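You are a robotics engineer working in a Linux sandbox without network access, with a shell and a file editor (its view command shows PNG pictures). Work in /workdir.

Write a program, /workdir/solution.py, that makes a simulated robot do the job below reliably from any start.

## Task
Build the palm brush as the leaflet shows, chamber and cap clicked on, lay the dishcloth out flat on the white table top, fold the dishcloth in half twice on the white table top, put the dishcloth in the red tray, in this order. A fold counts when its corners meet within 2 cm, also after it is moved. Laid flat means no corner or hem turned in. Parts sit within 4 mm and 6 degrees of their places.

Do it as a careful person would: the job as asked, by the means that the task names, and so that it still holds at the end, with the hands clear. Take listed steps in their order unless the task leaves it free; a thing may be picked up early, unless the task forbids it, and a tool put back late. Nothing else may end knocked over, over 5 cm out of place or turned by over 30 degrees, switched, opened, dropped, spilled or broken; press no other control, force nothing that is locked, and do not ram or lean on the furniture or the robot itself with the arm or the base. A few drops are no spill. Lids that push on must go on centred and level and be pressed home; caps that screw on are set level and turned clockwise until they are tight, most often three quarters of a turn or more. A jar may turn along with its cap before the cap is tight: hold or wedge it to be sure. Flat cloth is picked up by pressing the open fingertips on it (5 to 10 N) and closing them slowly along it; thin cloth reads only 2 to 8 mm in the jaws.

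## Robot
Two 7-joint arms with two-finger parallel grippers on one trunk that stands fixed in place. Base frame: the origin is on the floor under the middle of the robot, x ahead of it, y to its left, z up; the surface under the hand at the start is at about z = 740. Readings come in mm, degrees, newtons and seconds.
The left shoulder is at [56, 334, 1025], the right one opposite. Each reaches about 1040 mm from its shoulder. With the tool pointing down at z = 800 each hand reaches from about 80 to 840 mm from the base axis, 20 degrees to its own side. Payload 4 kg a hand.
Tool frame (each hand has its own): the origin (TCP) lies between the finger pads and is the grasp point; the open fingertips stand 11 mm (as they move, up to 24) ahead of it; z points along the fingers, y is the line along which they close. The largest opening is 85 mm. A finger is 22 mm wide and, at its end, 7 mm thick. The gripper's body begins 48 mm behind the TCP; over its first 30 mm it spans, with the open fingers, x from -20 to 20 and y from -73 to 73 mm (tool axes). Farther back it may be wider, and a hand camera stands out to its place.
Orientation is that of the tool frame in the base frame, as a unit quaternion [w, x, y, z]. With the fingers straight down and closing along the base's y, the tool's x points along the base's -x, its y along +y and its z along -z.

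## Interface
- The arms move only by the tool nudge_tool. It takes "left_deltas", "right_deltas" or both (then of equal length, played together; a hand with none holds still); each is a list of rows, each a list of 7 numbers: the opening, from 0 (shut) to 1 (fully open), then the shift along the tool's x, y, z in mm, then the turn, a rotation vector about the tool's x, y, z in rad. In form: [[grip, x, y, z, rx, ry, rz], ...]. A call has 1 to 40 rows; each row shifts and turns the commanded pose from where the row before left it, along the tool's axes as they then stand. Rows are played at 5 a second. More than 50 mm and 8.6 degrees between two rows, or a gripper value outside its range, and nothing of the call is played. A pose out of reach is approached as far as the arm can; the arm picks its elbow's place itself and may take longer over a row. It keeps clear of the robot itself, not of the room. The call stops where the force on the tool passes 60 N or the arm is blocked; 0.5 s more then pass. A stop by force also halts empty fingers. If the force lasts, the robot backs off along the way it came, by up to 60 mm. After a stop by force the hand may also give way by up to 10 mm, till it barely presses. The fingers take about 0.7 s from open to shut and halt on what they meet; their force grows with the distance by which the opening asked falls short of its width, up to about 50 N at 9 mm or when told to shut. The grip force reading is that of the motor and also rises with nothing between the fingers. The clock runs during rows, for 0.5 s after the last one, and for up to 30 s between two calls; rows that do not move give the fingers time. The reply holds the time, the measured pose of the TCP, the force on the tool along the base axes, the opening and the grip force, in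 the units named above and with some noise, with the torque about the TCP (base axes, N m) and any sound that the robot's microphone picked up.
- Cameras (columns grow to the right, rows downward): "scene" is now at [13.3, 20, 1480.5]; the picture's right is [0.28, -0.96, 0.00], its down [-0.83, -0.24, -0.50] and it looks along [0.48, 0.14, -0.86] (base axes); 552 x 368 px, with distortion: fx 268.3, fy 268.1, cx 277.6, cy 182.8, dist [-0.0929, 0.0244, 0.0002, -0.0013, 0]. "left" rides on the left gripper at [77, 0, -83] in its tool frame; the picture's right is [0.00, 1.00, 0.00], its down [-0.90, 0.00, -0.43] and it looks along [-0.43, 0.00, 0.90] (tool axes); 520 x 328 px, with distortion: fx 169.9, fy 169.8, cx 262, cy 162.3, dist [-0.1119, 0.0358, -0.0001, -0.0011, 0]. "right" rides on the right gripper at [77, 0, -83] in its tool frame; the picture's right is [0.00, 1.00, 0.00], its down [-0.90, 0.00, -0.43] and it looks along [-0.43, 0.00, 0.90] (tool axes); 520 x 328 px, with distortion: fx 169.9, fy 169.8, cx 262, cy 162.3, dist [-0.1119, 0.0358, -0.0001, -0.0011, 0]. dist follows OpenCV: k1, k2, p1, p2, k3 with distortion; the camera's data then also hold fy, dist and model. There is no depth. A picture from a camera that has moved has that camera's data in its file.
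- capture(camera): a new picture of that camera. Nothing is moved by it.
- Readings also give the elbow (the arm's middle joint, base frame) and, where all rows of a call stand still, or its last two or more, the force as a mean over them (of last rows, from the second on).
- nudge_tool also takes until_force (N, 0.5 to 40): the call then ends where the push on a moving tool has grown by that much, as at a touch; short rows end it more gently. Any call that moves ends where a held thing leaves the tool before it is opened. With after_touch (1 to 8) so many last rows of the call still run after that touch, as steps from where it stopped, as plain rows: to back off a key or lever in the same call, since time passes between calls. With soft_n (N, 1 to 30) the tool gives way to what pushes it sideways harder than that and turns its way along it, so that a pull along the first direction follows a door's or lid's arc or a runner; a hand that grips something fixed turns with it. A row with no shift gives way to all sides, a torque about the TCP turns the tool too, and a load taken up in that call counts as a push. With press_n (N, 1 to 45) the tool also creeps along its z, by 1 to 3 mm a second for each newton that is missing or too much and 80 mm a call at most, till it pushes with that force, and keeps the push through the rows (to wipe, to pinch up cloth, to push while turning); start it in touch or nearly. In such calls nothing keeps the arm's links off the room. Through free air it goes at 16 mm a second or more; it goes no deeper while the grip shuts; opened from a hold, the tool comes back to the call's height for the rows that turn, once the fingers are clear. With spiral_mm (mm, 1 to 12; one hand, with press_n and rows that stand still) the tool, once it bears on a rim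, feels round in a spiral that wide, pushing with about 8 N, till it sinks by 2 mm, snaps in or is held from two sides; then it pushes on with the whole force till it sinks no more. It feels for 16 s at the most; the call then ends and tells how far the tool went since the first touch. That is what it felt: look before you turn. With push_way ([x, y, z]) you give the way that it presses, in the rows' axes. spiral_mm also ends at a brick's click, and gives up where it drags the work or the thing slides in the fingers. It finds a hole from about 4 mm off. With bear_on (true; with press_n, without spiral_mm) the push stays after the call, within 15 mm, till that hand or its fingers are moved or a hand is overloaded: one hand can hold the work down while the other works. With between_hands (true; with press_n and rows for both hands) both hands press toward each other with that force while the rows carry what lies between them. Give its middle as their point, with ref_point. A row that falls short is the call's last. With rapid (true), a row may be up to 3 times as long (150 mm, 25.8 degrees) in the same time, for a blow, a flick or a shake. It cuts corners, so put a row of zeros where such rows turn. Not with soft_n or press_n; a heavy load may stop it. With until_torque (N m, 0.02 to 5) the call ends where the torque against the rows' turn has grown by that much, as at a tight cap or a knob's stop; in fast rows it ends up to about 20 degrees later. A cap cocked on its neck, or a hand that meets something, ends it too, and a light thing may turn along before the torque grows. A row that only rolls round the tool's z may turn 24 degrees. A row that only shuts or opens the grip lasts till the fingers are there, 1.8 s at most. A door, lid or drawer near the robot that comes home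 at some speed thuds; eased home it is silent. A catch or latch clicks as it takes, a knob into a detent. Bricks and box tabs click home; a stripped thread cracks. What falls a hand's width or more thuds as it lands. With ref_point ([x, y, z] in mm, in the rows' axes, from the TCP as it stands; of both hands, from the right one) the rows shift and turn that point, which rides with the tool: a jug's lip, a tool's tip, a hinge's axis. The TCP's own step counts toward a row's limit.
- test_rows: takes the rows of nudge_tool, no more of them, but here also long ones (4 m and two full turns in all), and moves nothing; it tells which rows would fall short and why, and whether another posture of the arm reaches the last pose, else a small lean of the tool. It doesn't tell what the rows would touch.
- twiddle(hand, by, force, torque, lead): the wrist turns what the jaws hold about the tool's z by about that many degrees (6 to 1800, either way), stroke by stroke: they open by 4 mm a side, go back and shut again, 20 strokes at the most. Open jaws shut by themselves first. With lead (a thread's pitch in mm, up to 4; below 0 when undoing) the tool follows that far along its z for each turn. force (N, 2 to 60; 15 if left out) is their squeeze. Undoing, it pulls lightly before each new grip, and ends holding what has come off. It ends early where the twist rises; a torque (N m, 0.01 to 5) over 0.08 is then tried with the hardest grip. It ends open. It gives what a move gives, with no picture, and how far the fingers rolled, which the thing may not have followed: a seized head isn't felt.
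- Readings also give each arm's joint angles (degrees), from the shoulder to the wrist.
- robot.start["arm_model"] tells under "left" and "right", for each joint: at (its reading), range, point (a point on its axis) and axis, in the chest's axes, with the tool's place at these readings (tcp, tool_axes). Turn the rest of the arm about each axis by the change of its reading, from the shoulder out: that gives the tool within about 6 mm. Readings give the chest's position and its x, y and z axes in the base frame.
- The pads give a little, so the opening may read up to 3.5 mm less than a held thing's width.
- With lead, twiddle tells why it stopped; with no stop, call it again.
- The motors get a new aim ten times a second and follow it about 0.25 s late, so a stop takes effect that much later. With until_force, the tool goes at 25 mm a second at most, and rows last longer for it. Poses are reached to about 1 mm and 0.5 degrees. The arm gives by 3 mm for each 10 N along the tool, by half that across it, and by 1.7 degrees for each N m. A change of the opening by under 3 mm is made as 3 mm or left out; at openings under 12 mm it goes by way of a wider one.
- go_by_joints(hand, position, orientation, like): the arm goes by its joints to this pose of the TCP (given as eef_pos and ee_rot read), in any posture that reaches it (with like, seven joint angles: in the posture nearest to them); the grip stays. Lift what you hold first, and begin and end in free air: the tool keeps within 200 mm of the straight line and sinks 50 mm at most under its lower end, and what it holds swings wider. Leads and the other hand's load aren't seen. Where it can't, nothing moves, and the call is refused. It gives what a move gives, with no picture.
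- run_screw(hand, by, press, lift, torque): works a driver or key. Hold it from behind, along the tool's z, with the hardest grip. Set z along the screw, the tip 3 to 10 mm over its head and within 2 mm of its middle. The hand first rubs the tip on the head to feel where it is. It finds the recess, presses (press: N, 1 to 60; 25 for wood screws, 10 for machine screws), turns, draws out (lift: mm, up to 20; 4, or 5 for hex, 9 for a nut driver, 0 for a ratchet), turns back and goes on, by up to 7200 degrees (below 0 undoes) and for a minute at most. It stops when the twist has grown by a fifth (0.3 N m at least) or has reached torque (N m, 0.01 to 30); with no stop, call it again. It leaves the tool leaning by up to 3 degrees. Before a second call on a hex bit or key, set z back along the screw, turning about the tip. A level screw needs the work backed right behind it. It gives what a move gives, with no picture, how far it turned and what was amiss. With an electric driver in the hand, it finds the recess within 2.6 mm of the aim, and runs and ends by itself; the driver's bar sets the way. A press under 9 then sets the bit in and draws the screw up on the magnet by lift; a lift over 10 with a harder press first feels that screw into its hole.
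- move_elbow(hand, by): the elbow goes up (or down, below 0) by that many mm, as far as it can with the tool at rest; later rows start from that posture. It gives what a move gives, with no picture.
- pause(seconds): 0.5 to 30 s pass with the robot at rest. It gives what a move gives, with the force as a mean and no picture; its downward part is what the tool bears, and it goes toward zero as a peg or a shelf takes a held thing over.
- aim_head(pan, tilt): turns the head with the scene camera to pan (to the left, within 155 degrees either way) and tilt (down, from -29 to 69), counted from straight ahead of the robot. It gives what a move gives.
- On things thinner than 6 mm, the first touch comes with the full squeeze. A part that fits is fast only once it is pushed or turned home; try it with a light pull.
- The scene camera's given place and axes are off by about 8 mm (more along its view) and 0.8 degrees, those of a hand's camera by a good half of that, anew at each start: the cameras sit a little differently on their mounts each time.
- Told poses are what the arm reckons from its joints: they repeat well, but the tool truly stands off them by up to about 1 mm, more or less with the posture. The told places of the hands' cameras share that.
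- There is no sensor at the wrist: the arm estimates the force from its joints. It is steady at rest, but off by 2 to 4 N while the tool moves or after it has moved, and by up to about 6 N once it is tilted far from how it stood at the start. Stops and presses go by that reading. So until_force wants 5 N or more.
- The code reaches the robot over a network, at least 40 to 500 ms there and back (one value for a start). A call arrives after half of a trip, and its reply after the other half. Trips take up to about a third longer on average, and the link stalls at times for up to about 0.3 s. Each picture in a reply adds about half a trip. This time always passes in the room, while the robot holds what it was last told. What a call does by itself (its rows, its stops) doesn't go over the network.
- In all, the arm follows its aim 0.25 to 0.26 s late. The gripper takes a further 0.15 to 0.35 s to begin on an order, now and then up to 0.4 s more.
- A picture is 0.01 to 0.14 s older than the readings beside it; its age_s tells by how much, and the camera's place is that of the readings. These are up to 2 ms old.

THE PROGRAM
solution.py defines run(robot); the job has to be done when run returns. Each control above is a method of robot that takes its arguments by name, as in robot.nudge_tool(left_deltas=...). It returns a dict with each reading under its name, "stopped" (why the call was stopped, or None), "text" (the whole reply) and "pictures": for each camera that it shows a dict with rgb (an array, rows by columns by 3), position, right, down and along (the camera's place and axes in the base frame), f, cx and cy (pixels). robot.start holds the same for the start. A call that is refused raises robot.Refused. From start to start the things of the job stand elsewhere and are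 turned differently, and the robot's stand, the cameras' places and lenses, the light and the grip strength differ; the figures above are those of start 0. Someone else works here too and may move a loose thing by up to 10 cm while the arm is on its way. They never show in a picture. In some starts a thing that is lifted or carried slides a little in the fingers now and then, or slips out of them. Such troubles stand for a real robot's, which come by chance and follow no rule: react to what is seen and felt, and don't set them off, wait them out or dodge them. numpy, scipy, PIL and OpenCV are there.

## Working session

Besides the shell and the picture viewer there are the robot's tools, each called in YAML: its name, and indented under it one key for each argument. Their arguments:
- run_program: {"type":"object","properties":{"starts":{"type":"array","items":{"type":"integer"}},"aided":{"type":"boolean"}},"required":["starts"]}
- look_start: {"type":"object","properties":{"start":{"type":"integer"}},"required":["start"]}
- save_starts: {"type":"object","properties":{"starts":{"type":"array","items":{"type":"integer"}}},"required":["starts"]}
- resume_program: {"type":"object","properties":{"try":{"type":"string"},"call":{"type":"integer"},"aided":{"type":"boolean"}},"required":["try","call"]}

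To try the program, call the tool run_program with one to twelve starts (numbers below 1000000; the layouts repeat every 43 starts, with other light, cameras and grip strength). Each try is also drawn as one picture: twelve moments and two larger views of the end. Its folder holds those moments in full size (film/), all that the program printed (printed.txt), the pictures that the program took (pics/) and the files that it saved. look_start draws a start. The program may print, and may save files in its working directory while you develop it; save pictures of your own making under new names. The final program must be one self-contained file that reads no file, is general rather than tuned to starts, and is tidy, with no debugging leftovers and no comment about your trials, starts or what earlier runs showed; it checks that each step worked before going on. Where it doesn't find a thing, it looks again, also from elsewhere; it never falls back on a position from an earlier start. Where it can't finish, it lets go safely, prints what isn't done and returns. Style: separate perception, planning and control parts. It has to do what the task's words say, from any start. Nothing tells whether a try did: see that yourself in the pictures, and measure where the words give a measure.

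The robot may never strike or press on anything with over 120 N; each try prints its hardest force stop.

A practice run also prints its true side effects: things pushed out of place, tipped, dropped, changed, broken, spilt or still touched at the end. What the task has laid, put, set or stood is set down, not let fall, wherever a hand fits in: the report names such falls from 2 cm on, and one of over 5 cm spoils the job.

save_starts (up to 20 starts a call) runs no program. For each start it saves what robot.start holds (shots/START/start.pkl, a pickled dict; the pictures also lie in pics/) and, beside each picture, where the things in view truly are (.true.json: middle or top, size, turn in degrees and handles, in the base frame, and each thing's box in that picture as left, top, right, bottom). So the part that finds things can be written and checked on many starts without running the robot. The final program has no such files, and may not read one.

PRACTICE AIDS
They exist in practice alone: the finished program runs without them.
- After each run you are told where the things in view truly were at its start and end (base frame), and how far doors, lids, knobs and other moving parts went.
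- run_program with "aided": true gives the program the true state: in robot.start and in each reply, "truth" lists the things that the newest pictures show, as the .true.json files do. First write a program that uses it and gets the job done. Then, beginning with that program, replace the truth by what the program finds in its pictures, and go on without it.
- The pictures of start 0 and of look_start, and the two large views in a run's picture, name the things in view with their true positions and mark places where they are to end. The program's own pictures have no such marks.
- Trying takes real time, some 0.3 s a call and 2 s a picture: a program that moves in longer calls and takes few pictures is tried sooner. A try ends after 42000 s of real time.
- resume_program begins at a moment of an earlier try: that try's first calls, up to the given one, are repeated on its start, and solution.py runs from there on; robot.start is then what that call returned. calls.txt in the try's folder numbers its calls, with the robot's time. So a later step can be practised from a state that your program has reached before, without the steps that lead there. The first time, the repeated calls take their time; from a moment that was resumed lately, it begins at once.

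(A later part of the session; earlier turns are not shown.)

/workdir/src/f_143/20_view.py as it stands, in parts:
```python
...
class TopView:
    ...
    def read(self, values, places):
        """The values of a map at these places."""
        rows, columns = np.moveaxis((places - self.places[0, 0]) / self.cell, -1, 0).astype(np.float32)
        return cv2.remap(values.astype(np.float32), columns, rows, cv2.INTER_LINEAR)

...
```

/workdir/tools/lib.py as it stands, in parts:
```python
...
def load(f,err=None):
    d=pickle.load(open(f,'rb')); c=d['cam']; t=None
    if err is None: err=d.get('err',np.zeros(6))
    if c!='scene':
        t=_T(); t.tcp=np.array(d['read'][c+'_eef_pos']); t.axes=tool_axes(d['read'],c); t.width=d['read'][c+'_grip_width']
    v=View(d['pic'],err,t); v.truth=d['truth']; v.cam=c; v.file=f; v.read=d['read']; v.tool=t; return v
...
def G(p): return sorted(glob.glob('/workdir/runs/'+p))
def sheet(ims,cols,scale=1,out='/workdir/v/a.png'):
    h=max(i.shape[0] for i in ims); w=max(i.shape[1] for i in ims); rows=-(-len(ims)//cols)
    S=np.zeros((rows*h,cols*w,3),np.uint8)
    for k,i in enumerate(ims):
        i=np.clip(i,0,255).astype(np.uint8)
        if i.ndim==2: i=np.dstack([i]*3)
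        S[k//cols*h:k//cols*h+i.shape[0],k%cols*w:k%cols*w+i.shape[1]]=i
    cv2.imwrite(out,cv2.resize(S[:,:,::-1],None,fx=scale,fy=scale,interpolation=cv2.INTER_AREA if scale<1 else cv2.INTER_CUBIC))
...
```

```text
truly, at the start (base frame, mm): drip dish middle [653.0, -66.0, 756.0], turned -45.0 degrees; drain grid middle [691.0, 199.0, 748.0], turned -116.0 degrees; bristle head middle [565.0, 40.0, 758.0], turned -108.0 degrees; soap chamber middle [571.0, 148.0, 759.0], turned 125.0 degrees; push cap middle [693.0, 85.0, 750.0], turned -165.0 degrees; dishcloth middle [616.0, -236.0, 760.0], its own corners [[564.0, -204.0, 741.0], [595.0, -302.0, 741.0], [704.0, -285.0, 741.0], [641.0, -103.0, 752.0]], 30% lying open; white table top top [660.0, 150.0, 740.0], turned 90.0 degrees; set tray top [385.0, 43.0, 744.0], turned -91.0 degrees; sandal soap middle [505.0, 315.0, 749.0], turned -81.0 degrees; rose soap middle [420.0, 315.0, 749.0], turned -95.0 degrees; red tray middle [385.0, 43.0, 754.0], turned -91.0 degrees; sampler box right side middle [472.0, 414.0, 741.0], turned to -0.0 degrees (shut 90.0, open 0.0); sampler box right back ear middle [561.0, 414.0, 741.0], turned to 0.0 degrees (shut 90.0, open 0.0); sampler box right front ear middle [382.0, 414.0, 741.0], turned to -0.0 degrees (shut 90.0, open 0.0); sampler box right lid wing middle [648.0, 425.0, 741.0], turned to 0.0 degrees (shut 90.0, open 0.0); sampler box middle [472.0, 520.0, 741.0], turned -90.0 degrees
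truly, at the end (base frame, mm): drip dish middle [653.0, -66.0, 756.0], turned -45.0 degrees; drain grid middle [691.0, 199.0, 748.0], turned -116.0 degrees; bristle head middle [565.0, 40.0, 758.0], turned -108.0 degrees; soap chamber middle [571.0, 148.0, 759.0], turned 125.0 degrees; push cap middle [693.0, 85.0, 750.0], turned -165.0 degrees; dishcloth middle [616.0, -236.0, 760.0], its own corners [[564.0, -204.0, 741.0], [595.0, -302.0, 741.0], [704.0, -285.0, 741.0], [641.0, -103.0, 752.0]], 30% lying open; white table top top [660.0, 150.0, 740.0], turned 90.0 degrees; set tray top [385.0, 43.0, 744.0], turned -91.0 degrees; sampler box left front ear middle [382.0, 626.0, 741.0], turned to -0.0 degrees (shut 90.0, open 0.0); sampler box front wall middle [383.0, 520.0, 741.0], turned to -0.0 degrees (shut 90.0, open 0.0); sampler box wall top middle [355.0, 520.0, 741.0], turned to -0.0 degrees (shut 90.0, open 0.0); sampler box left side middle [472.0, 626.0, 741.0], turned to -0.0 degrees (shut 90.0, open 0.0); sampler box inner wall middle [328.0, 520.0, 741.0], turned to -0.0 degrees (shut 90.0, open 0.0); lemon soap middle [380.0, 725.0, 749.0], turned -102.0 degrees; sampler box middle [472.0, 520.0, 741.0], turned -90.0 degrees; neem soap middle [465.0, 725.0, 749.0], turned -88.0 degrees
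truly, parts that move: sampler box right side turns from 90 (shut) to 0 (open) degrees: -0 at the start, -0 to -0 on the way, -0 at the end; sampler box right back ear turns from 90 (shut) to 0 (open) degrees: 0 at the start, 0 to 0 on the way, 0 at the end; sampler box right front ear turns from 90 (shut) to 0 (open) degrees: -0 at the start, -0 to -0 on the way, -0 at the end; sampler box right lid wing turns from 90 (shut) to 0 (open) degrees: 0 at the start, 0 to 0 on the way, 0 at the end; sampler box left front ear turns from 90 (shut) to 0 (open) degrees: -0 at the start, -0 to -0 on the way, -0 at the end; sampler box front wall turns from 90 (shut) to 0 (open) degrees: -0 at the start, -0 to -0 on the way, -0 at the end; sampler box left side turns from 90 (shut) to 0 (open) degrees: -0 at the start, -0 to -0 on the way, -0 at the end; sampler box wall top turns from 90 (shut) to 0 (open) degrees: -0 at the start, -0 to -0 on the way, -0 at the end

start 132: the program ran to its end; ended at 660 s after 316 calls; force stops 0; side effects: none; picture: runs/150_start132/film.png
truly, at the start (base frame, mm): drip dish middle [579.0, -27.0, 756.0], turned 108.0 degrees; drain grid middle [679.0, -106.0, 748.0], turned -20.0 degrees; bristle head middle [687.0, 195.0, 758.0], turned 91.0 degrees; soap chamber middle [506.0, 135.0, 759.0], turned -140.0 degrees; push cap middle [607.0, 108.0, 750.0], turned 14.0 degrees; dishcloth middle [531.0, -277.0, 760.0], its own corners [[495.0, -257.0, 741.0], [465.0, -327.0, 745.0], [598.0, -353.0, 741.0], [604.0, -167.0, 742.0]], 28% lying open; white table top top [610.0, 100.0, 740.0], turned 90.0 degrees; set tray top [339.0, 32.0, 744.0], turned -83.0 degrees; sandal soap middle [455.0, 265.0, 749.0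], turned -81.0 degrees; rose soap middle [370.0, 265.0, 749.0], turned -95.0 degrees; sampler box right back ear middle [511.0, 364.0, 741.0], turned to 0.0 degrees (shut 90.0, open 0.0); sampler box right side middle [422.0, 364.0, 741.0], turned to -0.0 degrees (shut 90.0, open 0.0); sampler box right lid wing middle [598.0, 375.0, 741.0], turned to 0.0 degrees (shut 90.0, open 0.0); sampler box right front ear middle [332.0, 364.0, 741.0], turned to -0.0 degrees (shut 90.0, open 0.0); red tray middle [339.0, 32.0, 754.0], turned -83.0 degrees; sampler box back wall middle [512.0, 470.0, 741.0], turned to -0.0 degrees (shut 90.0, open 0.0)
truly, at the end (base frame, mm): drip dish middle [579.0, -27.0, 756.0], turned 108.0 degrees; bristle head middle [580.0, -27.0, 782.0], turned 173.0 degrees; soap chamber middle [580.0, -27.0, 812.0], turned -151.0 degrees; push cap middle [580.0, -27.0, 835.0], turned 2.0 degrees; dishcloth middle [336.0, 21.0, 748.0], its own corners [[399.0, 99.0, 749.0], [388.0, 99.0, 745.0], [389.0, 101.0, 747.0], [403.0, 99.0, 746.0]], 26% lying open; white table top top [610.0, 100.0, 740.0], turned 90.0 degrees; set tray top [339.0, 32.0, 744.0], turned -83.0 degrees; sampler box left side middle [422.0, 576.0, 741.0], turned to -0.0 degrees (shut 90.0, open 0.0); neem soap middle [415.0, 675.0, 749.0], turned -88.0 degrees; sampler box left front ear middle [332.0, 576.0, 741.0], turned to -0.0 degrees (shut 90.0, open 0.0); lemon soap middle [330.0, 675.0, 749.0], turned -102.0 degrees; pumice middle [500.0, 675.0, 749.0], turned -74.0 degrees; sampler box left back ear middle [511.0, 576.0, 741.0], turned to 0.0 degrees (shut 90.0, open 0.0); sampler box middle [422.0, 470.0, 741.0], turned -90.0 degrees; sampler box front wall middle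 [333.0, 470.0, 741.0], turned to -0.0 degrees (shut 90.0, open 0.0); sampler box wall top middle [305.0, 470.0, 741.0], turned to -0.0 degrees (shut 90.0, open 0.0)
truly, parts that move: sampler box right back ear turns from 90 (shut) to 0 (open) degrees: 0 at the start, 0 to 0 on the way, 0 at the end; sampler box right side turns from 90 (shut) to 0 (open) degrees: -0 at the start, -0 to -0 on the way, -0 at the end; sampler box right lid wing turns from 90 (shut) to 0 (open) degrees: 0 at the start, 0 to 0 on the way, 0 at the end; sampler box right front ear turns from 90 (shut) to 0 (open) degrees: -0 at the start, -0 to -0 on the way, -0 at the end; sampler box back wall turns from 90 (shut) to 0 (open) degrees: -0 at the start, -0 to -0 on the way, -0 at the end; sampler box left side turns from 90 (shut) to 0 (open) degrees: -0 at the start, -0 to -0 on the way, -0 at the end; sampler box left front ear turns from 90 (shut) to 0 (open) degrees: -0 at the start, -0 to -0 on the way, -0 at the end; sampler box left back ear turns from 90 (shut) to 0 (open) degrees: 0 at the start, 0 to 0 on the way, 0 at the end

start 142: the program ran to its end; ended at 668 s after 319 calls; force stops 0; side effects: none; picture: runs/150_start142/film.png
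truly, at the start (base frame, mm): drip dish middle [736.0, -165.0, 756.0], turned 85.0 degrees; drain grid middle [721.0, 28.0, 748.0], turned -14.0 degrees; bristle head middle [638.0, 33.0, 758.0], turned 93.0 degrees; soap chamber middle [749.0, 211.0, 759.0], turned -101.0 degrees; push cap middle [698.0, -70.0, 750.0], turned -26.0 degrees; dishcloth middle [665.0, -376.0, 759.0], its own corners [[644.0, -335.0, 741.0], [617.0, -421.0, 741.0], [729.0, -464.0, 741.0], [750.0, -276.0, 741.0]], 28% lying open; white table top top [710.0, 50.0, 740.0], turned 90.0 degrees; set tray top [439.0, 23.0, 744.0], turned -93.0 degrees; rose soap middle [470.0, 215.0, 749.0], turned -95.0 degrees; sandal soap middle [555.0, 215.0, 749.0], turned -81.0 degrees; red tray middle [439.0, 23.0, 754.0], turned -93.0 degrees; sampler box right front ear middle [432.0, 314.0, 741.0], turned to -0.0 degrees (shut 90.0, open 0.0); sampler box right side middle [522.0, 314.0, 741.0], turned to -0.0 degrees (shut 90.0, open 0.0); sampler box right back ear middle [611.0, 314.0, 741.0], turned to 0.0 degrees (shut 90.0, open 0.0); sampler box front wall middle [433.0, 420.0, 741.0], turned to -0.0 degrees (shut 90.0, open 0.0); sampler box wall top middle [405.0, 420.0, 741.0], turned to -0.0 degrees (shut 90.0, open 0.0)
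truly, at the end (base frame, mm): drip dish middle [736.0, -164.0, 756.0], turned 85.0 degrees; bristle head middle [736.0, -165.0, 782.0], turned 74.0 degrees; soap chamber middle [736.0, -165.0, 812.0], turned -143.0 degrees; push cap middle [736.0, -165.0, 835.0], turned -35.0 degrees; dishcloth middle [450.0, 21.0, 748.0], its own corners [[529.0, 78.0, 750.0], [530.0, 78.0, 745.0], [530.0, 78.0, 747.0], [530.0, 77.0, 748.0]], 26% lying open; white table top top [710.0, 50.0, 740.0], turned 90.0 degrees; set tray top [439.0, 23.0, 744.0], turned -93.0 degrees; lemon soap middle [430.0, 625.0, 749.0], turned -102.0 degrees; sampler box left front ear middle [432.0, 526.0, 741.0], turned to -0.0 degrees (shut 90.0, open 0.0); neem soap middle [515.0, 625.0, 749.0], turned -88.0 degrees; sampler box left side middle [522.0, 526.0, 741.0], turned to -0.0 degrees (shut 90.0, open 0.0); sampler box inner wall middle [377.0, 420.0, 741.0], turned to -0.0 degrees (shut 90.0, open 0.0); sampler box wall top middle [405.0, 420.0, 741.0], turned to -0.0 degrees (shut 90.0, open 0.0); sampler box front wall middle [433.0, 420.0, 741.0], turned to -0.0 degrees (shut 90.0, open 0.0); pumice middle [600.0, 625.0, 749.0], turned -74.0 degrees; sampler box middle [522.0, 420.0, 741.0], turned -90.0 degrees
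truly, parts that move: sampler box right front ear turns from 90 (shut) to 0 (open) degrees: -0 at the start, -0 to -0 on the way, -0 at the end; sampler box right side turns from 90 (shut) to 0 (open) degrees: -0 at the start, -0 to -0 on the way, -0 at the end; sampler box right back ear turns from 90 (shut) to 0 (open) degrees: 0 at the start, 0 to 0 on the way, 0 at the end; sampler box front wall turns from 90 (shut) to 0 (open) degrees: -0 at the start, -0 to -0 on the way, -0 at the end; sampler box wall top turns from 90 (shut) to 0 (open) degrees: -0 at the start, -0 to -0 on the way, -0 at the end; sampler box left front ear turns from 90 (shut) to 0 (open) degrees: -0 at the start, -0 to -0 on the way, -0 at the end; sampler box left side turns from 90 (shut) to 0 (open) degrees: -0 at the start, -0 to -0 on the way, -0 at the end; sampler box inner wall turns from 90 (shut) to 0 (open) degrees: -0 at the start, -0 to -0 on the way, -0 at the end
```

```bash
cd /workdir && tools/sm 150 | cut -c1-420
```

```text
150_start132 655s B1.0/835 c153:0.32>sp d c160:0.56>sp c182:0.97>sm c195:0.98>sq c198:0.98>F1 c216:g4>F2 c223:g4>F2 c230:g4>F2 c256:S17>t c263:S19>t c270:S19>T c277:S19>T c303:S15>n c312:S15>None [c315 The job is done.] 
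150_start134 1044s B0.0/835 c145:0.26>sp d c152:0.47>sp d c159:0.5>sp c177:0.73>sp d c184:0.88>sp d c191:0.91>sp c208:0.93>sp c227:0.97>sm c240:0.99>sq c243:0.99>F1 c259:g4>F2 c266:g4>F2 c273:g9>F2 c298:S21>t c305:S16>t c312:S16>T c319:S19>T [c330 go on with the dishcloth: a hand holds too little of the cloth] [c338 ! ['left hand out of reach, approached as far as the arm can: row 9 (r] c342:0.19>sp d c349:0.2>sp d c
150_start136 658s B1.4/835 c152:0.34>sp d c159:0.62>sp c176:0.99>sm c189:1.0>sq d c196:0.99>F1 c214:g6>F2 c221:g7>F2 c228:g8>F2 c250:S13>t c257:S15>t c264:S17>T c271:S18>T c296:S8>n c305:S8>None [c307 The job is done.] 
150_start137 614s B1.0/835 c147:0.27>sp d c154:0.35>sp d c161:0.68>sp c184:0.98>sm c197:0.99>sq d c204:1.0>F1 c220:g4>F2 c227:g5>F2 c234:g6>F2 c261:S9>t c268:S10>t c275:S10>T c282:S15>T c308:S13>n c317:S10>None [c320 The job is done.] 
150_start142 663s B1.4/835 c154:0.32>sp d c162:0.65>sp c178:0.98>sm c191:1.0>sq d c198:0.99>F1 c214:g5>F2 c221:g6>F2 c228:g5>F2 c252:S6>t c259:S6>t c266:S6>T c273:S9>T c280:S11>T c306:S5>n c315:S5>None [c318 The job is done.] 
150_start145 568s B1.4/835 c149:0.44>sp c166:0.98>sm c179:0.99>sq d c186:1.0>F1 c202:g6>F2 c209:g6>F2 c216:g6>F2 c240:S11>t c247:S11>t c254:S11>T c261:S12>T c287:S6>n c296:S5>None [c299 The job is done.] 
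150_start153 617s B1.4/835 c146:0.31>sp d c153:0.58>sp c172:0.98>sm c185:0.99>sq d c192:0.99>F1 c208:g4>F2 c215:g6>F2 c222:g6>F2 c246:S11>t c253:S13>t c261:S14>T c268:S16>T c294:S14>n c303:S13>None [c306 The job is done.] 
150_start154 577s B1.4/835 c139:0.3>sp d c146:0.59>sp c165:0.99>sm c178:1.0>sq d c185:0.99>F1 c201:g4>F2 c208:g7>F2 c215:g5>F2 c238:S7>t c245:S5>t c252:S7>T c259:S8>T c285:S10>n c294:S10>None [c297 The job is done.] 
150_start155 561s B1.0/835 c138:0.33>sp d c145:0.58>sp c161:1.0>sm c174:1.0>sq d c181:0.99>F1 c198:g6>F2 c206:g6>F2 c213:g6>F2 c236:S7>t c243:S8>t c250:S7>T c257:S8>T c284:S6>n c293:S7>None [c296 The job is done.] 
150_start156 576s B1.0/835 c144:0.36>sp d c151:0.56>sp c167:0.98>sm c180:1.0>sq d c187:0.99>F1 c203:g6>F2 c210:g9>F2 c217:g8>F2 c240:S12>t c247:S14>t c254:S14>T c261:S19>T c288:S14>n c297:S9>None [c300 The job is done.] 
150_start158 312s [c57 fit the bristle head: the bristle head slipped out of the fingers] [c69 ! ['right hand out of reach, approached as far as the arm can: row 3 (] [c69 fit the bristle head: a move ended early (out of reach)] [c83 ! ['right hand out of reach, approached as far as the arm can: row 3 (] [c83 fit the bristle head: a move ended early (out of reach)] [c97 ! ['right hand out of reach, approached as far 
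150_start167 128s [c11 calibrate the left camera: the pictures of the tray do not agree] [c36 fit the drain grid: the drain grid is not where it was seen] [c40 fit the drain grid: the drain grid is not where it was seen] [c44 fit the drain grid: the drain grid is not where it was seen] [c48 fit the drain grid: the drain grid is not where it was seen] [c52 fit the drain grid: the drain grid is not where it was seen] [
```

```bash
cd /workdir; cut -c1-200 runs/150_start167/log.txt; echo; cut -c1-260 runs/150_start158/log.txt | head -6; echo; tail -n +38 runs/150_start134/log.txt | cut -c1-210 | head -90
```

```text
21 c11 v5 calibrate the left camera: the pictures of the tray do not agree
48 c23 v10   by joints m l [-78,27,-60,86,24,80,47]>[-53,18,-18,87,6,76,64]
73 c36 v17 fit the drain grid: the drain grid is not where it was seen
80 c40 v19 fit the drain grid: the drain grid is not where it was seen
89 c44 v21 fit the drain grid: the drain grid is not where it was seen
97 c48 v23 fit the drain grid: the drain grid is not where it was seen
105 c52 v25 fit the drain grid: the drain grid is not where it was seen
113 c56 v27 fit the drain grid: the drain grid is not where it was seen
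120 c60 v29 fit the drain grid: the drain grid is not where it was seen
128 c64 v31 fit the drain grid: the drain grid is not where it was seen
128 c64 v31 Giving up: could not fit the drain grid. Not done: build the palm brush, lay the dishcloth flat, fold it twice, put it in the tray.

83 c43 v16 The drain grid is in place.
102 c55 v18   ! ['stopped in row 4 (left hand): the held thing left the tool; the commanded pose is now the measured one']
103 c57 v19 fit the bristle head: the bristle head slipped out of the fingers
129 c69 v23   ! ['right hand out of reach, approached as far as the arm can: row 3 (row 3: the arm would meet the other arm; short by 39.0 mm and 2.0 degrees)']
129 c69 v23 fit the bristle head: a move ended early (out of reach)
136 c72 v23   by joints g l [-38,16,-4,85,2,77,67]>[-41,17,-2,87,0,76,69]

556 c259 v58 SEEN 0.51 top 13 gaps [3,-1,3] [0,-3,3] | a0.49 [143,305,144,300] [4,2,10,1] fold_again
556 c259 v58   slide [[1, -75], [0, -54]] over [-60. -81.]
573 c266 v60 SEEN 0.5 top 13 gaps [3,-1,3] [0,-4,2] | a0.50 [142,309,144,298] [2,0,11,0] fold_again
573 c266 v60   slide [[-91, 0], [-96, 0]] over [-70. -77.]
590 c273 v62 SEEN 0.51 top 13 gaps [1,-2,9] [0,4,-2] | a0.46 [143,286,144,278] [3,1,0,0] fold_again
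592 c274 v62   by joints m l [54,41,-10,76,7,64,26]>[54,41,-10,76,7,63,26]
594 c275 v62   by joints m r [-52,16,-38,124,14,44,94]>[-36,13,-18,124,6,43,103]
607 c283 v65   faces w2.3 f32 w2.3 f38 like 0.90 over [21. 19.] pulled [0. 0.]
611 c285 v66   shift seen [3 1] true [0. 0.]
639 c294 v66   by joints g l [1,74,-94,82,-112,-51,-36]>[-42,17,-3,87,1,76,69]
646 c296 v66   by joints m l [42,51,-28,60,22,73,24]>[53,48,-1,61,0,71,37]
646 c298 v68 SEEN 0.26 top 24 SPREAD 21 c3(0,0,z3) c2(0,-3,z5) c0(5,-7,z21) c1(-4,-8,z22) | a0.25 [156,147,147,148] [9,11,2,4] turn
667 c305 v70 SEEN 0.27 top 22 SPREAD 16 c3(0,0,z2) c2(-4,0,z4) c0(-9,-2,z7) c1(-9,10,z11) | a0.25 [147,152,138,165] [12,4,1,12] turn
687 c312 v72 SEEN 0.26 top 19 SPREAD 16 c3(0,0,z3) c2(-1,4,z5) c0(-2,10,z7) c1(9,10,z12) | a0.25 [146,143,155,150] [2,3,6,17] put_in_tray
687 c312 v72   slide [[-120, 0], [-110, 0]] over [-102.  -88.]
703 c319 v74 SEEN 0.26 top 19 SPREAD 19 c3(0,0,z1) c0(-4,9,z2) c2(-1,4,z3) c1(13,12,z8) | a0.21 [146,124,157,128] [2,4,1,3] put_in_tray
706 c320 v74   by joints m l [58,36,-14,86,9,59,16]>[58,36,-14,86,9,59,16]
718 c328 v77   faces w2.7 f38 w1.1 f26 like 0.75 over [18. 20.] pulled [0. 0.]
722 c329 v77   ! ['stopped in row 10 (right hand): the held thing left the tool; the commanded pose is now the measured one']
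725 c330 v77 go on with the dishcloth: a hand holds too little of the cloth
737 c334 v77   by joints m l [7,63,-82,119,-53,-30,-72]>[21,38,-45,120,29,-17,-170]
759 c338 v77   ! ['left hand out of reach, approached as far as the arm can: row 9 (row 9: joint 4 at its end (1 is at the shoulder); short by 1.0 mm and 0.0 degrees)']
764 c342 v79 SEEN 0.19 top 40 SPREAD 31 c0(0,0,z1) c3(-7,-5,z3) c2(-8,-5,z5) c1(-26,3,z17) | a0.17 [147,131,105,89] [8,1,7,1] spread
764 c342 v79    draw c1 d123 [ 69 124] c2 d10 [ 25 -26] True
780 c349 v81 SEEN 0.2 top 41 SPREAD 32 c0(0,0,z1) c3(-11,-12,z1) c2(-11,-12,z3) c1(-30,-4,z12) | a0.18 [120,148,135,84] [1,2,10,1] spread
780 c349 v81    draw c1 d131 [ 63 137] c0 d9 [25 -9] True
796 c356 v83 SEEN 0.23 top 33 SPREAD 36 c0(0,0,z1) c3(-15,-16,z2) c2(-15,-15,z3) c1(-35,-6,z9) | a0.22 [146,150,129,116] [8,2,3,1] spread
796 c356 v83    take c1 d162 shal c1 d81 deep way 1
804 c357 v83   ! ['left hand out of reach, approached as far as the arm can: row 26 (row 26: the arm would meet the other arm; short by 11.0 mm and 1.0 degrees)']
804 c357 v83 go on with the dishcloth: a move ended early (out of reach)
816 c361 v83   by joints m l [39,68,-36,24,33,91,37]>[39,67,-35,24,32,91,37]
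816 c363 v85 SEEN 0.23 top 33 SPREAD 36 c0(0,0,z1) c3(-15,-16,z2) c2(-15,-15,z3) c1(-35,-6,z9) | a0.22 [147,150,125,117] [9,1,3,1] spread
816 c363 v85    take c1 d168 shal c1 d81 deep way 1
848 c371 v85 dishcloth: a hand missed it
861 c375 v85   by joints m l [38,69,-44,24,40,93,35]>[40,66,-25,24,22,91,40]
861 c377 v87 SEEN 0.22 top 35 SPREAD 33 c0(0,0,z1) c3(-20,-16,z3) c2(-16,-15,z4) c1(-32,-4,z10) | a0.20 [149,140,128,108] [10,1,5,4] spread
885 c384 v87   by joints m l [36,49,-27,64,21,72,29]>[38,48,-21,64,16,71,32]
885 c386 v89 SEEN 0.22 top 34 SPREAD 26 c0(0,0,z1) c3(-18,-18,z3) c2(-14,-17,z6) c1(-23,-6,z10) | a0.21 [155,132,131,116] [14,3,5,2] spread
885 c388 v91   tray n2 none
885 c389 v92   tray n1 err [-0.  1.] -1
949 c409 v94 SEEN 0.28 top 51 sides [85,111,46,47] z [3,1,1,29] | a0.27 [104,152,159,186] [1,4,26,4] spread
949 c409 v94    draw c3 d41 [95 87] c0 d87 [ 25 -58] True
963 c416 v96 SEEN 0.47 top 29 sides [98,205,123,143] z [3,1,1,1] | a0.46 [155,190,233,240] [0,1,32,4] spread
963 c416 v96    draw c3 d14 [12 91] c0 d78 [ 28 -14] True
979 c423 v98 SEEN 0.5 top 28 sides [100,232,130,155] z [2,1,1,3] | a0.50 [164,188,232,230] [9,0,27,5] spread
979 c423 v98    take c3 d3 deep c0 d84 deep way -1
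1015 c432 v98   held w2.3 f37 w2.3 f39 like 0.00
1044 c443 v100 SEEN 0.69 top 34 sides [131,282,161,290] z [8,3,1,4] | a0.69 [188,295,220,294] [9,1,6,0] spread
1044 c443 v100 stopped
```

```bash
cd /workdir && cat f/25_tray.py; python - <<'P'
exec(open('tools/lib.py').read())
F=G('150_start167/v0*.pkl'); print([f[-14:-4].strip('/') for f in F[:24]])
V=[load(f) for f in F[:22]]
for v in V[12:]: print(v.file[-14:],pickle.load(open(v.file,'rb'))['err'])
sheet([v.rgb for v in V if v.cam=='left'][:9],3,0.8)
P
```

```text
@dataclass(frozen=True)
class Tray:
    centre: np.ndarray
    yaw: float  # of its longer sides

    @property
    def axes(self):
        return np.array([toward(self.yaw), toward(self.yaw + 90)])

    @property
    def corners(self):
        signs = np.array([[1, 1], [-1, 1], [-1, -1], [1, -1]])
        return self.centre + signs * np.array(TRAY_SIZE) / 2 @ self.axes

    def depths(self, points):
        """How far inside the rim these points lie."""
        return np.mean(TRAY_SIZE) / 2 - np.abs((points - self.centre) @ self.axes.T).max(axis=1)

    def rim(self):
        """Points along the outside of the rim, and the way out at each."""
        points, outward = [], []
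        for a, b in zip(self.corners, np.roll(self.corners, -1, axis=0)):
            points += list(np.linspace(a, b, 21)[2:-2])
            outward += [-left_of(unit(b - a))] * 17
        return at_height(points, TRAY_RIM_Z), at_height(outward, 0.0)


def find_tray(*views):
    """The tray as roughly as its red patch tells, or None."""
    tops = [TopView(view, TRAY_RIM_Z - 6, (150, -450), (800, 500), 3.0) for view in views]
    top, red = tops[0], np.any([(top.red > 0.6) & (top.blue > -0.3) & top.seen for top in tops], axis=0)
    for patch in top.patches(red):
        centre, size, angle = cv2.minAreaRect(cv2.findNonZero(patch.astype(np.uint8)))
        if all(abs(side * top.cell - np.mean(TRAY_SIZE)) < 30 for side in size):
            return Tray(top.place(centre), 90 - angle)
    return None


def fit_tray(views, rough, calibrate=False):
    """Fit the tray's rim to pictures of one camera and, if asked, that camera's mount error.

    Returns the tray, the mount error and the typical misfit in mm.
    """
    def rim_pixels(tray, reach):
        found = [find_edges(view, view.tints[..., 0], *tray.rim(), reach) for view in views]
        return [(pixels[contrast > 0.3], contrast > 0.3) for pixels, contrast in found]

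    def misfits(guess, edges):
        points, outward = Tray(guess[:2], guess[2]).rim()
        parts = [guess[3:4] * 0.3, guess[4:7] * 0.15, guess[7:] * 1.5]
        for view, (pixels, good) in zip(views, edges):
            if calibrate:
                view.correct(guess[4:])
            if good.any():
                off = ((view.on_plane(pixels, TRAY_RIM_Z) - points[good, :2]) * outward[good, :2]).sum(1)
                parts.append(off - guess[3] * (view.position[2] - TRAY_RIM_Z) / view.focal[0])
        return np.concatenate(parts)

    results = []
    for quarter in (0, 90):
        guess = np.array([*rough.centre, rough.yaw + quarter, *np.zeros(7)])
        for reach in (28.0, 10.0, 7.0):
            for view in views if calibrate else []:
                view.correct(guess[4:])
            edges = rim_pixels(Tray(guess[:2], guess[2]), reach)
            guess = least_squares(misfits, guess, args=(edges,), loss="soft_l1", f_scale=0.5,
                                  max_nfev=15).x
        left = np.abs(misfits(guess, edges)[7:])
        shown = sum(view.shows(view.project(Tray(guess[:2], guess[2]).rim()[0])).sum() for view in views)
        misfit = float(np.percentile(left, 90)) if len(left) > max(0.85 * shown, 30) else math.inf
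        results.append((Tray(guess[:2], guess[2]), guess[4:], misfit))
    return min(results, key=lambda result: result[2])
['v001_scene', 'v002_left', 'v003_left', 'v004_left', 'v005_left', 'v006_scene', 'v007_left', 'v008_left', 'v009_left', 'v010_left', 'v011_scene', 'v012_right', 'v013_right', 'v014_right', 'v015_right', 'v016_scene', 'v017_left', 'v018_scene', 'v019_left', 'v020_scene', 'v021_left', 'v022_scene', 'v023_left', 'v024_scene']
v013_right.pkl [0. 0. 0. 0. 0. 0.]
v014_right.pkl [0. 0. 0. 0. 0. 0.]
v015_right.pkl [0. 0. 0. 0. 0. 0.]
v016_scene.pkl [0. 0. 0. 0. 0. 0.]
/v017_left.pkl [ 2.18  1.29 18.56 -0.05 -0.08  0.04]
v018_scene.pkl [0. 0. 0. 0. 0. 0.]
/v019_left.pkl [ 2.18  1.29 18.56 -0.05 -0.08  0.04]
v020_scene.pkl [0. 0. 0. 0. 0. 0.]
/v021_left.pkl [ 2.18  1.29 18.56 -0.05 -0.08  0.04]
v022_scene.pkl [0. 0. 0. 0. 0. 0.]
```

View /workdir/v/a.png

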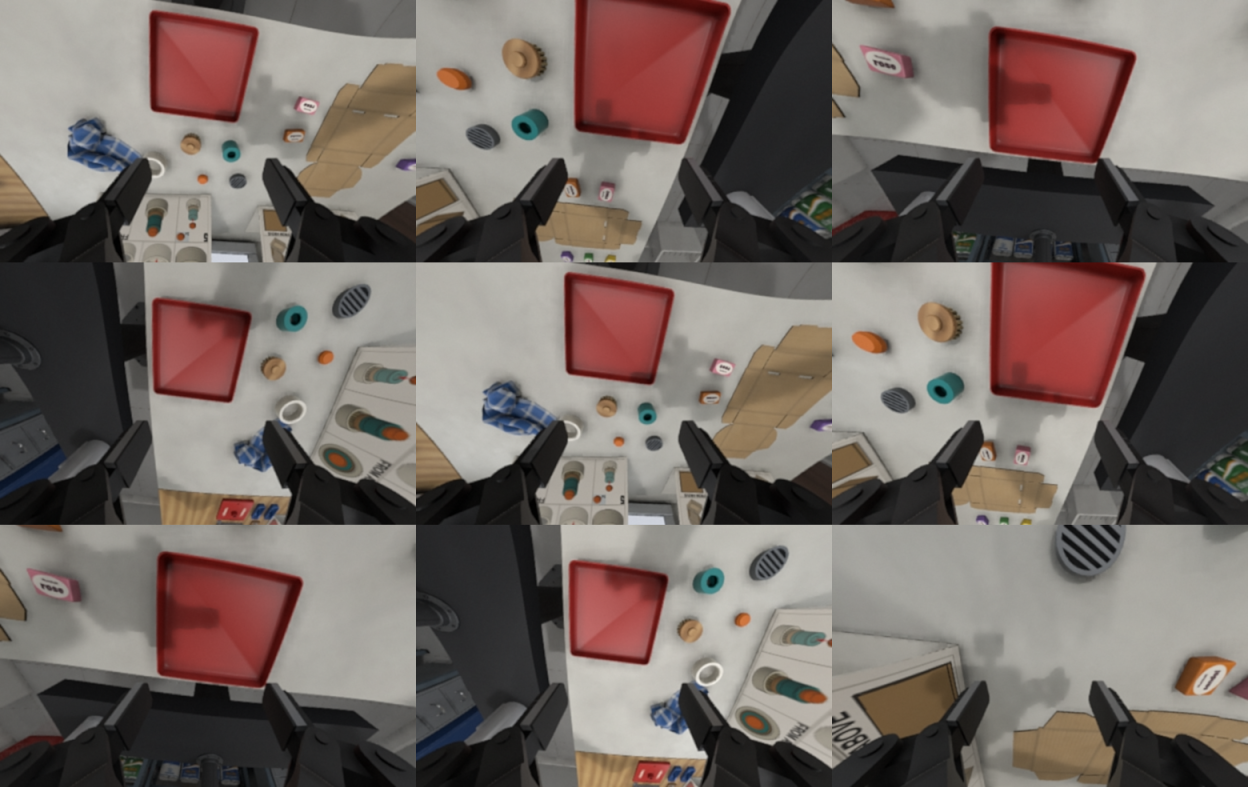

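```bash
cd /workdir && wc -l f/*.py && cat f/70_job.py f/25_tray.py
```

```text
    42 f/00_head.py
   122 f/10_geometry.py
   148 f/20_view.py
    72 f/25_tray.py
   139 f/27_parts.py
   189 f/30_cloth.py
    96 f/50_reach.py
    73 f/52_brushplan.py
   348 f/54_clothplan.py
   178 f/56_edgeplan.py
   221 f/60_control.py
   113 f/62_fingers.py
    83 f/70_job.py
   251 f/72_brush.py
   295 f/74_cloth.py
    21 f/80_run.py
  2391 total
# ======================================================================================
# The job
# ======================================================================================

def report(text):
    print(text)


def persist(what, step, tries, recover):
    """Do a step, recovering and starting it anew when it goes wrong."""
    for _ in range(tries):
        try:
            return step()
        except Trouble as trouble:
            report(f"{what}: {trouble}")
        with suppress(Trouble):
            recover()
    raise Trouble(f"could not {what}")


class Lookout:
    """Takes the pictures that tell where things are."""

    def __init__(self, arms):
        self.arms = arms
        self.last = None  # the latest overview and the count of calls when it was taken
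        arms.park()
        arms.call("aim_head", pan=0, tilt=56)

    def overview(self):
        """The whole table from the head, with both hands out of the way."""
        if self.last is None or self.last[1] != self.arms.calls:
            self.arms.park()
            self.last = self.arms.look("scene"), self.arms.calls
        return self.last[0]

    def from_high(self, hand, place):
        """A picture straight down at a place, from above the leaflets' tops."""
        yaw = heading(place - SHOULDER[hand][:2]) + SIDE[hand] * 170
        self.arms.fly({hand: camera_above(hand, place, 1020, yaw, FULL_OPEN)})
        return self.arms.look(hand)

    def search(self, find, what):
        """Find something from the head or, failing that, with each hand from high above."""
        found = find(self.overview())
        for hand in HANDS:
            for place in ([620, SIDE[hand] * 120], [400, SIDE[hand] * 250]):
                if found is None:
                    found = find(self.from_high(hand, np.array(place, float)))
                    self.arms.park()
        if found is None:
            raise Trouble(f"the {what} is not to be seen")
        return found

    def locate(self, part, base, avoid=()):
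        """The rough place of a part. A second look tells a far one from its drawing on a leaflet."""
        avoid = list(avoid)
        for _ in range(4):
            place = self.search(lambda view: find_part(view, part, base=base, avoid=avoid), part.name)
            if place[0] < LEAFLET_FOOT + 40:
                return place
            view = self.from_high(nearer_hand(place), place - [40, 0])
            if find_part(view, part, (place - 14, place + 14), base) is not None:
                return place
            avoid.append(place)
        raise Trouble(f"the {part.name} is not to be seen")

    def calibrate(self, hand):
        """Learn how the hand's camera sits on its mount from four pictures of the tray."""
        rough, views = self.search(find_tray, "tray"), []
        for turn, z in ((45, 990), (135, 900), (225, 900), (315, 990)):
            yaw = heading(rough.centre - SHOULDER[hand][:2]) + SIDE[hand] * turn
            self.arms.fly({hand: camera_above(hand, rough.centre - toward(yaw) * 45, z, yaw, FULL_OPEN)})
            views.append(self.arms.look(hand))
        tray, error, misfit = fit_tray(views, rough, calibrate=True)
        if misfit > 1.2:
            raise Trouble("the pictures of the tray do not agree")
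        self.arms.mount_error[hand] = error
        view = self.overview()
        rough = find_tray(view)
        if rough is not None and norm(tray.centre - rough.centre) < 30:
            self.arms.mount_error["scene"][:3] += at_height(tray.centre - rough.centre, 0.0) @ view.told_axes
            self.last = None
@dataclass(frozen=True)
class Tray:
    centre: np.ndarray
    yaw: float  # of its longer sides

    @property
    def axes(self):
        return np.array([toward(self.yaw), toward(self.yaw + 90)])

    @property
    def corners(self):
        signs = np.array([[1, 1], [-1, 1], [-1, -1], [1, -1]])
        return self.centre + signs * np.array(TRAY_SIZE) / 2 @ self.axes

    def depths(self, points):
        """How far inside the rim these points lie."""
        return np.mean(TRAY_SIZE) / 2 - np.abs((points - self.centre) @ self.axes.T).max(axis=1)

    def rim(self):
        """Points along the outside of the rim, and the way out at each."""
        points, outward = [], []
        for a, b in zip(self.corners, np.roll(self.corners, -1, axis=0)):
            points += list(np.linspace(a, b, 21)[2:-2])
            outward += [-left_of(unit(b - a))] * 17
        return at_height(points, TRAY_RIM_Z), at_height(outward, 0.0)


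def find_tray(*views):
    """The tray as roughly as its red patch tells, or None."""
    tops = [TopView(view, TRAY_RIM_Z - 6, (150, -450), (800, 500), 3.0) for view in views]
    top, red = tops[0], np.any([(top.red > 0.6) & (top.blue > -0.3) & top.seen for top in tops], axis=0)
    for patch in top.patches(red):
        centre, size, angle = cv2.minAreaRect(cv2.findNonZero(patch.astype(np.uint8)))
        if all(abs(side * top.cell - np.mean(TRAY_SIZE)) < 30 for side in size):
            return Tray(top.place(centre), 90 - angle)
    return None


def fit_tray(views, rough, calibrate=False):
    """Fit the tray's rim to pictures of one camera and, if asked, that camera's mount error.

    Returns the tray, the mount error and the typical misfit in mm.
    """
    def rim_pixels(tray, reach):
        found = [find_edges(view, view.tints[..., 0], *tray.rim(), reach) for view in views]
        return [(pixels[contrast > 0.3], contrast > 0.3) for pixels, contrast in found]

    def misfits(guess, edges):
        points, outward = Tray(guess[:2], guess[2]).rim()
        parts = [guess[3:4] * 0.3, guess[4:7] * 0.15, guess[7:] * 1.5]
        for view, (pixels, good) in zip(views, edges):
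            if calibrate:
                view.correct(guess[4:])
            if good.any():
                off = ((view.on_plane(pixels, TRAY_RIM_Z) - points[good, :2]) * outward[good, :2]).sum(1)
                parts.append(off - guess[3] * (view.position[2] - TRAY_RIM_Z) / view.focal[0])
        return np.concatenate(parts)

    results = []
    for quarter in (0, 90):
        guess = np.array([*rough.centre, rough.yaw + quarter, *np.zeros(7)])
        for reach in (28.0, 10.0, 7.0):
            for view in views if calibrate else []:
                view.correct(guess[4:])
            edges = rim_pixels(Tray(guess[:2], guess[2]), reach)
            guess = least_squares(misfits, guess, args=(edges,), loss="soft_l1", f_scale=0.5,
                                  max_nfev=15).x
        left = np.abs(misfits(guess, edges)[7:])
        shown = sum(view.shows(view.project(Tray(guess[:2], guess[2]).rim()[0])).sum() for view in views)
        misfit = float(np.percentile(left, 90)) if len(left) > max(0.85 * shown, 30) else math.inf
        results.append((Tray(guess[:2], guess[2]), guess[4:], misfit))
    return min(results, key=lambda result: result[2])
```

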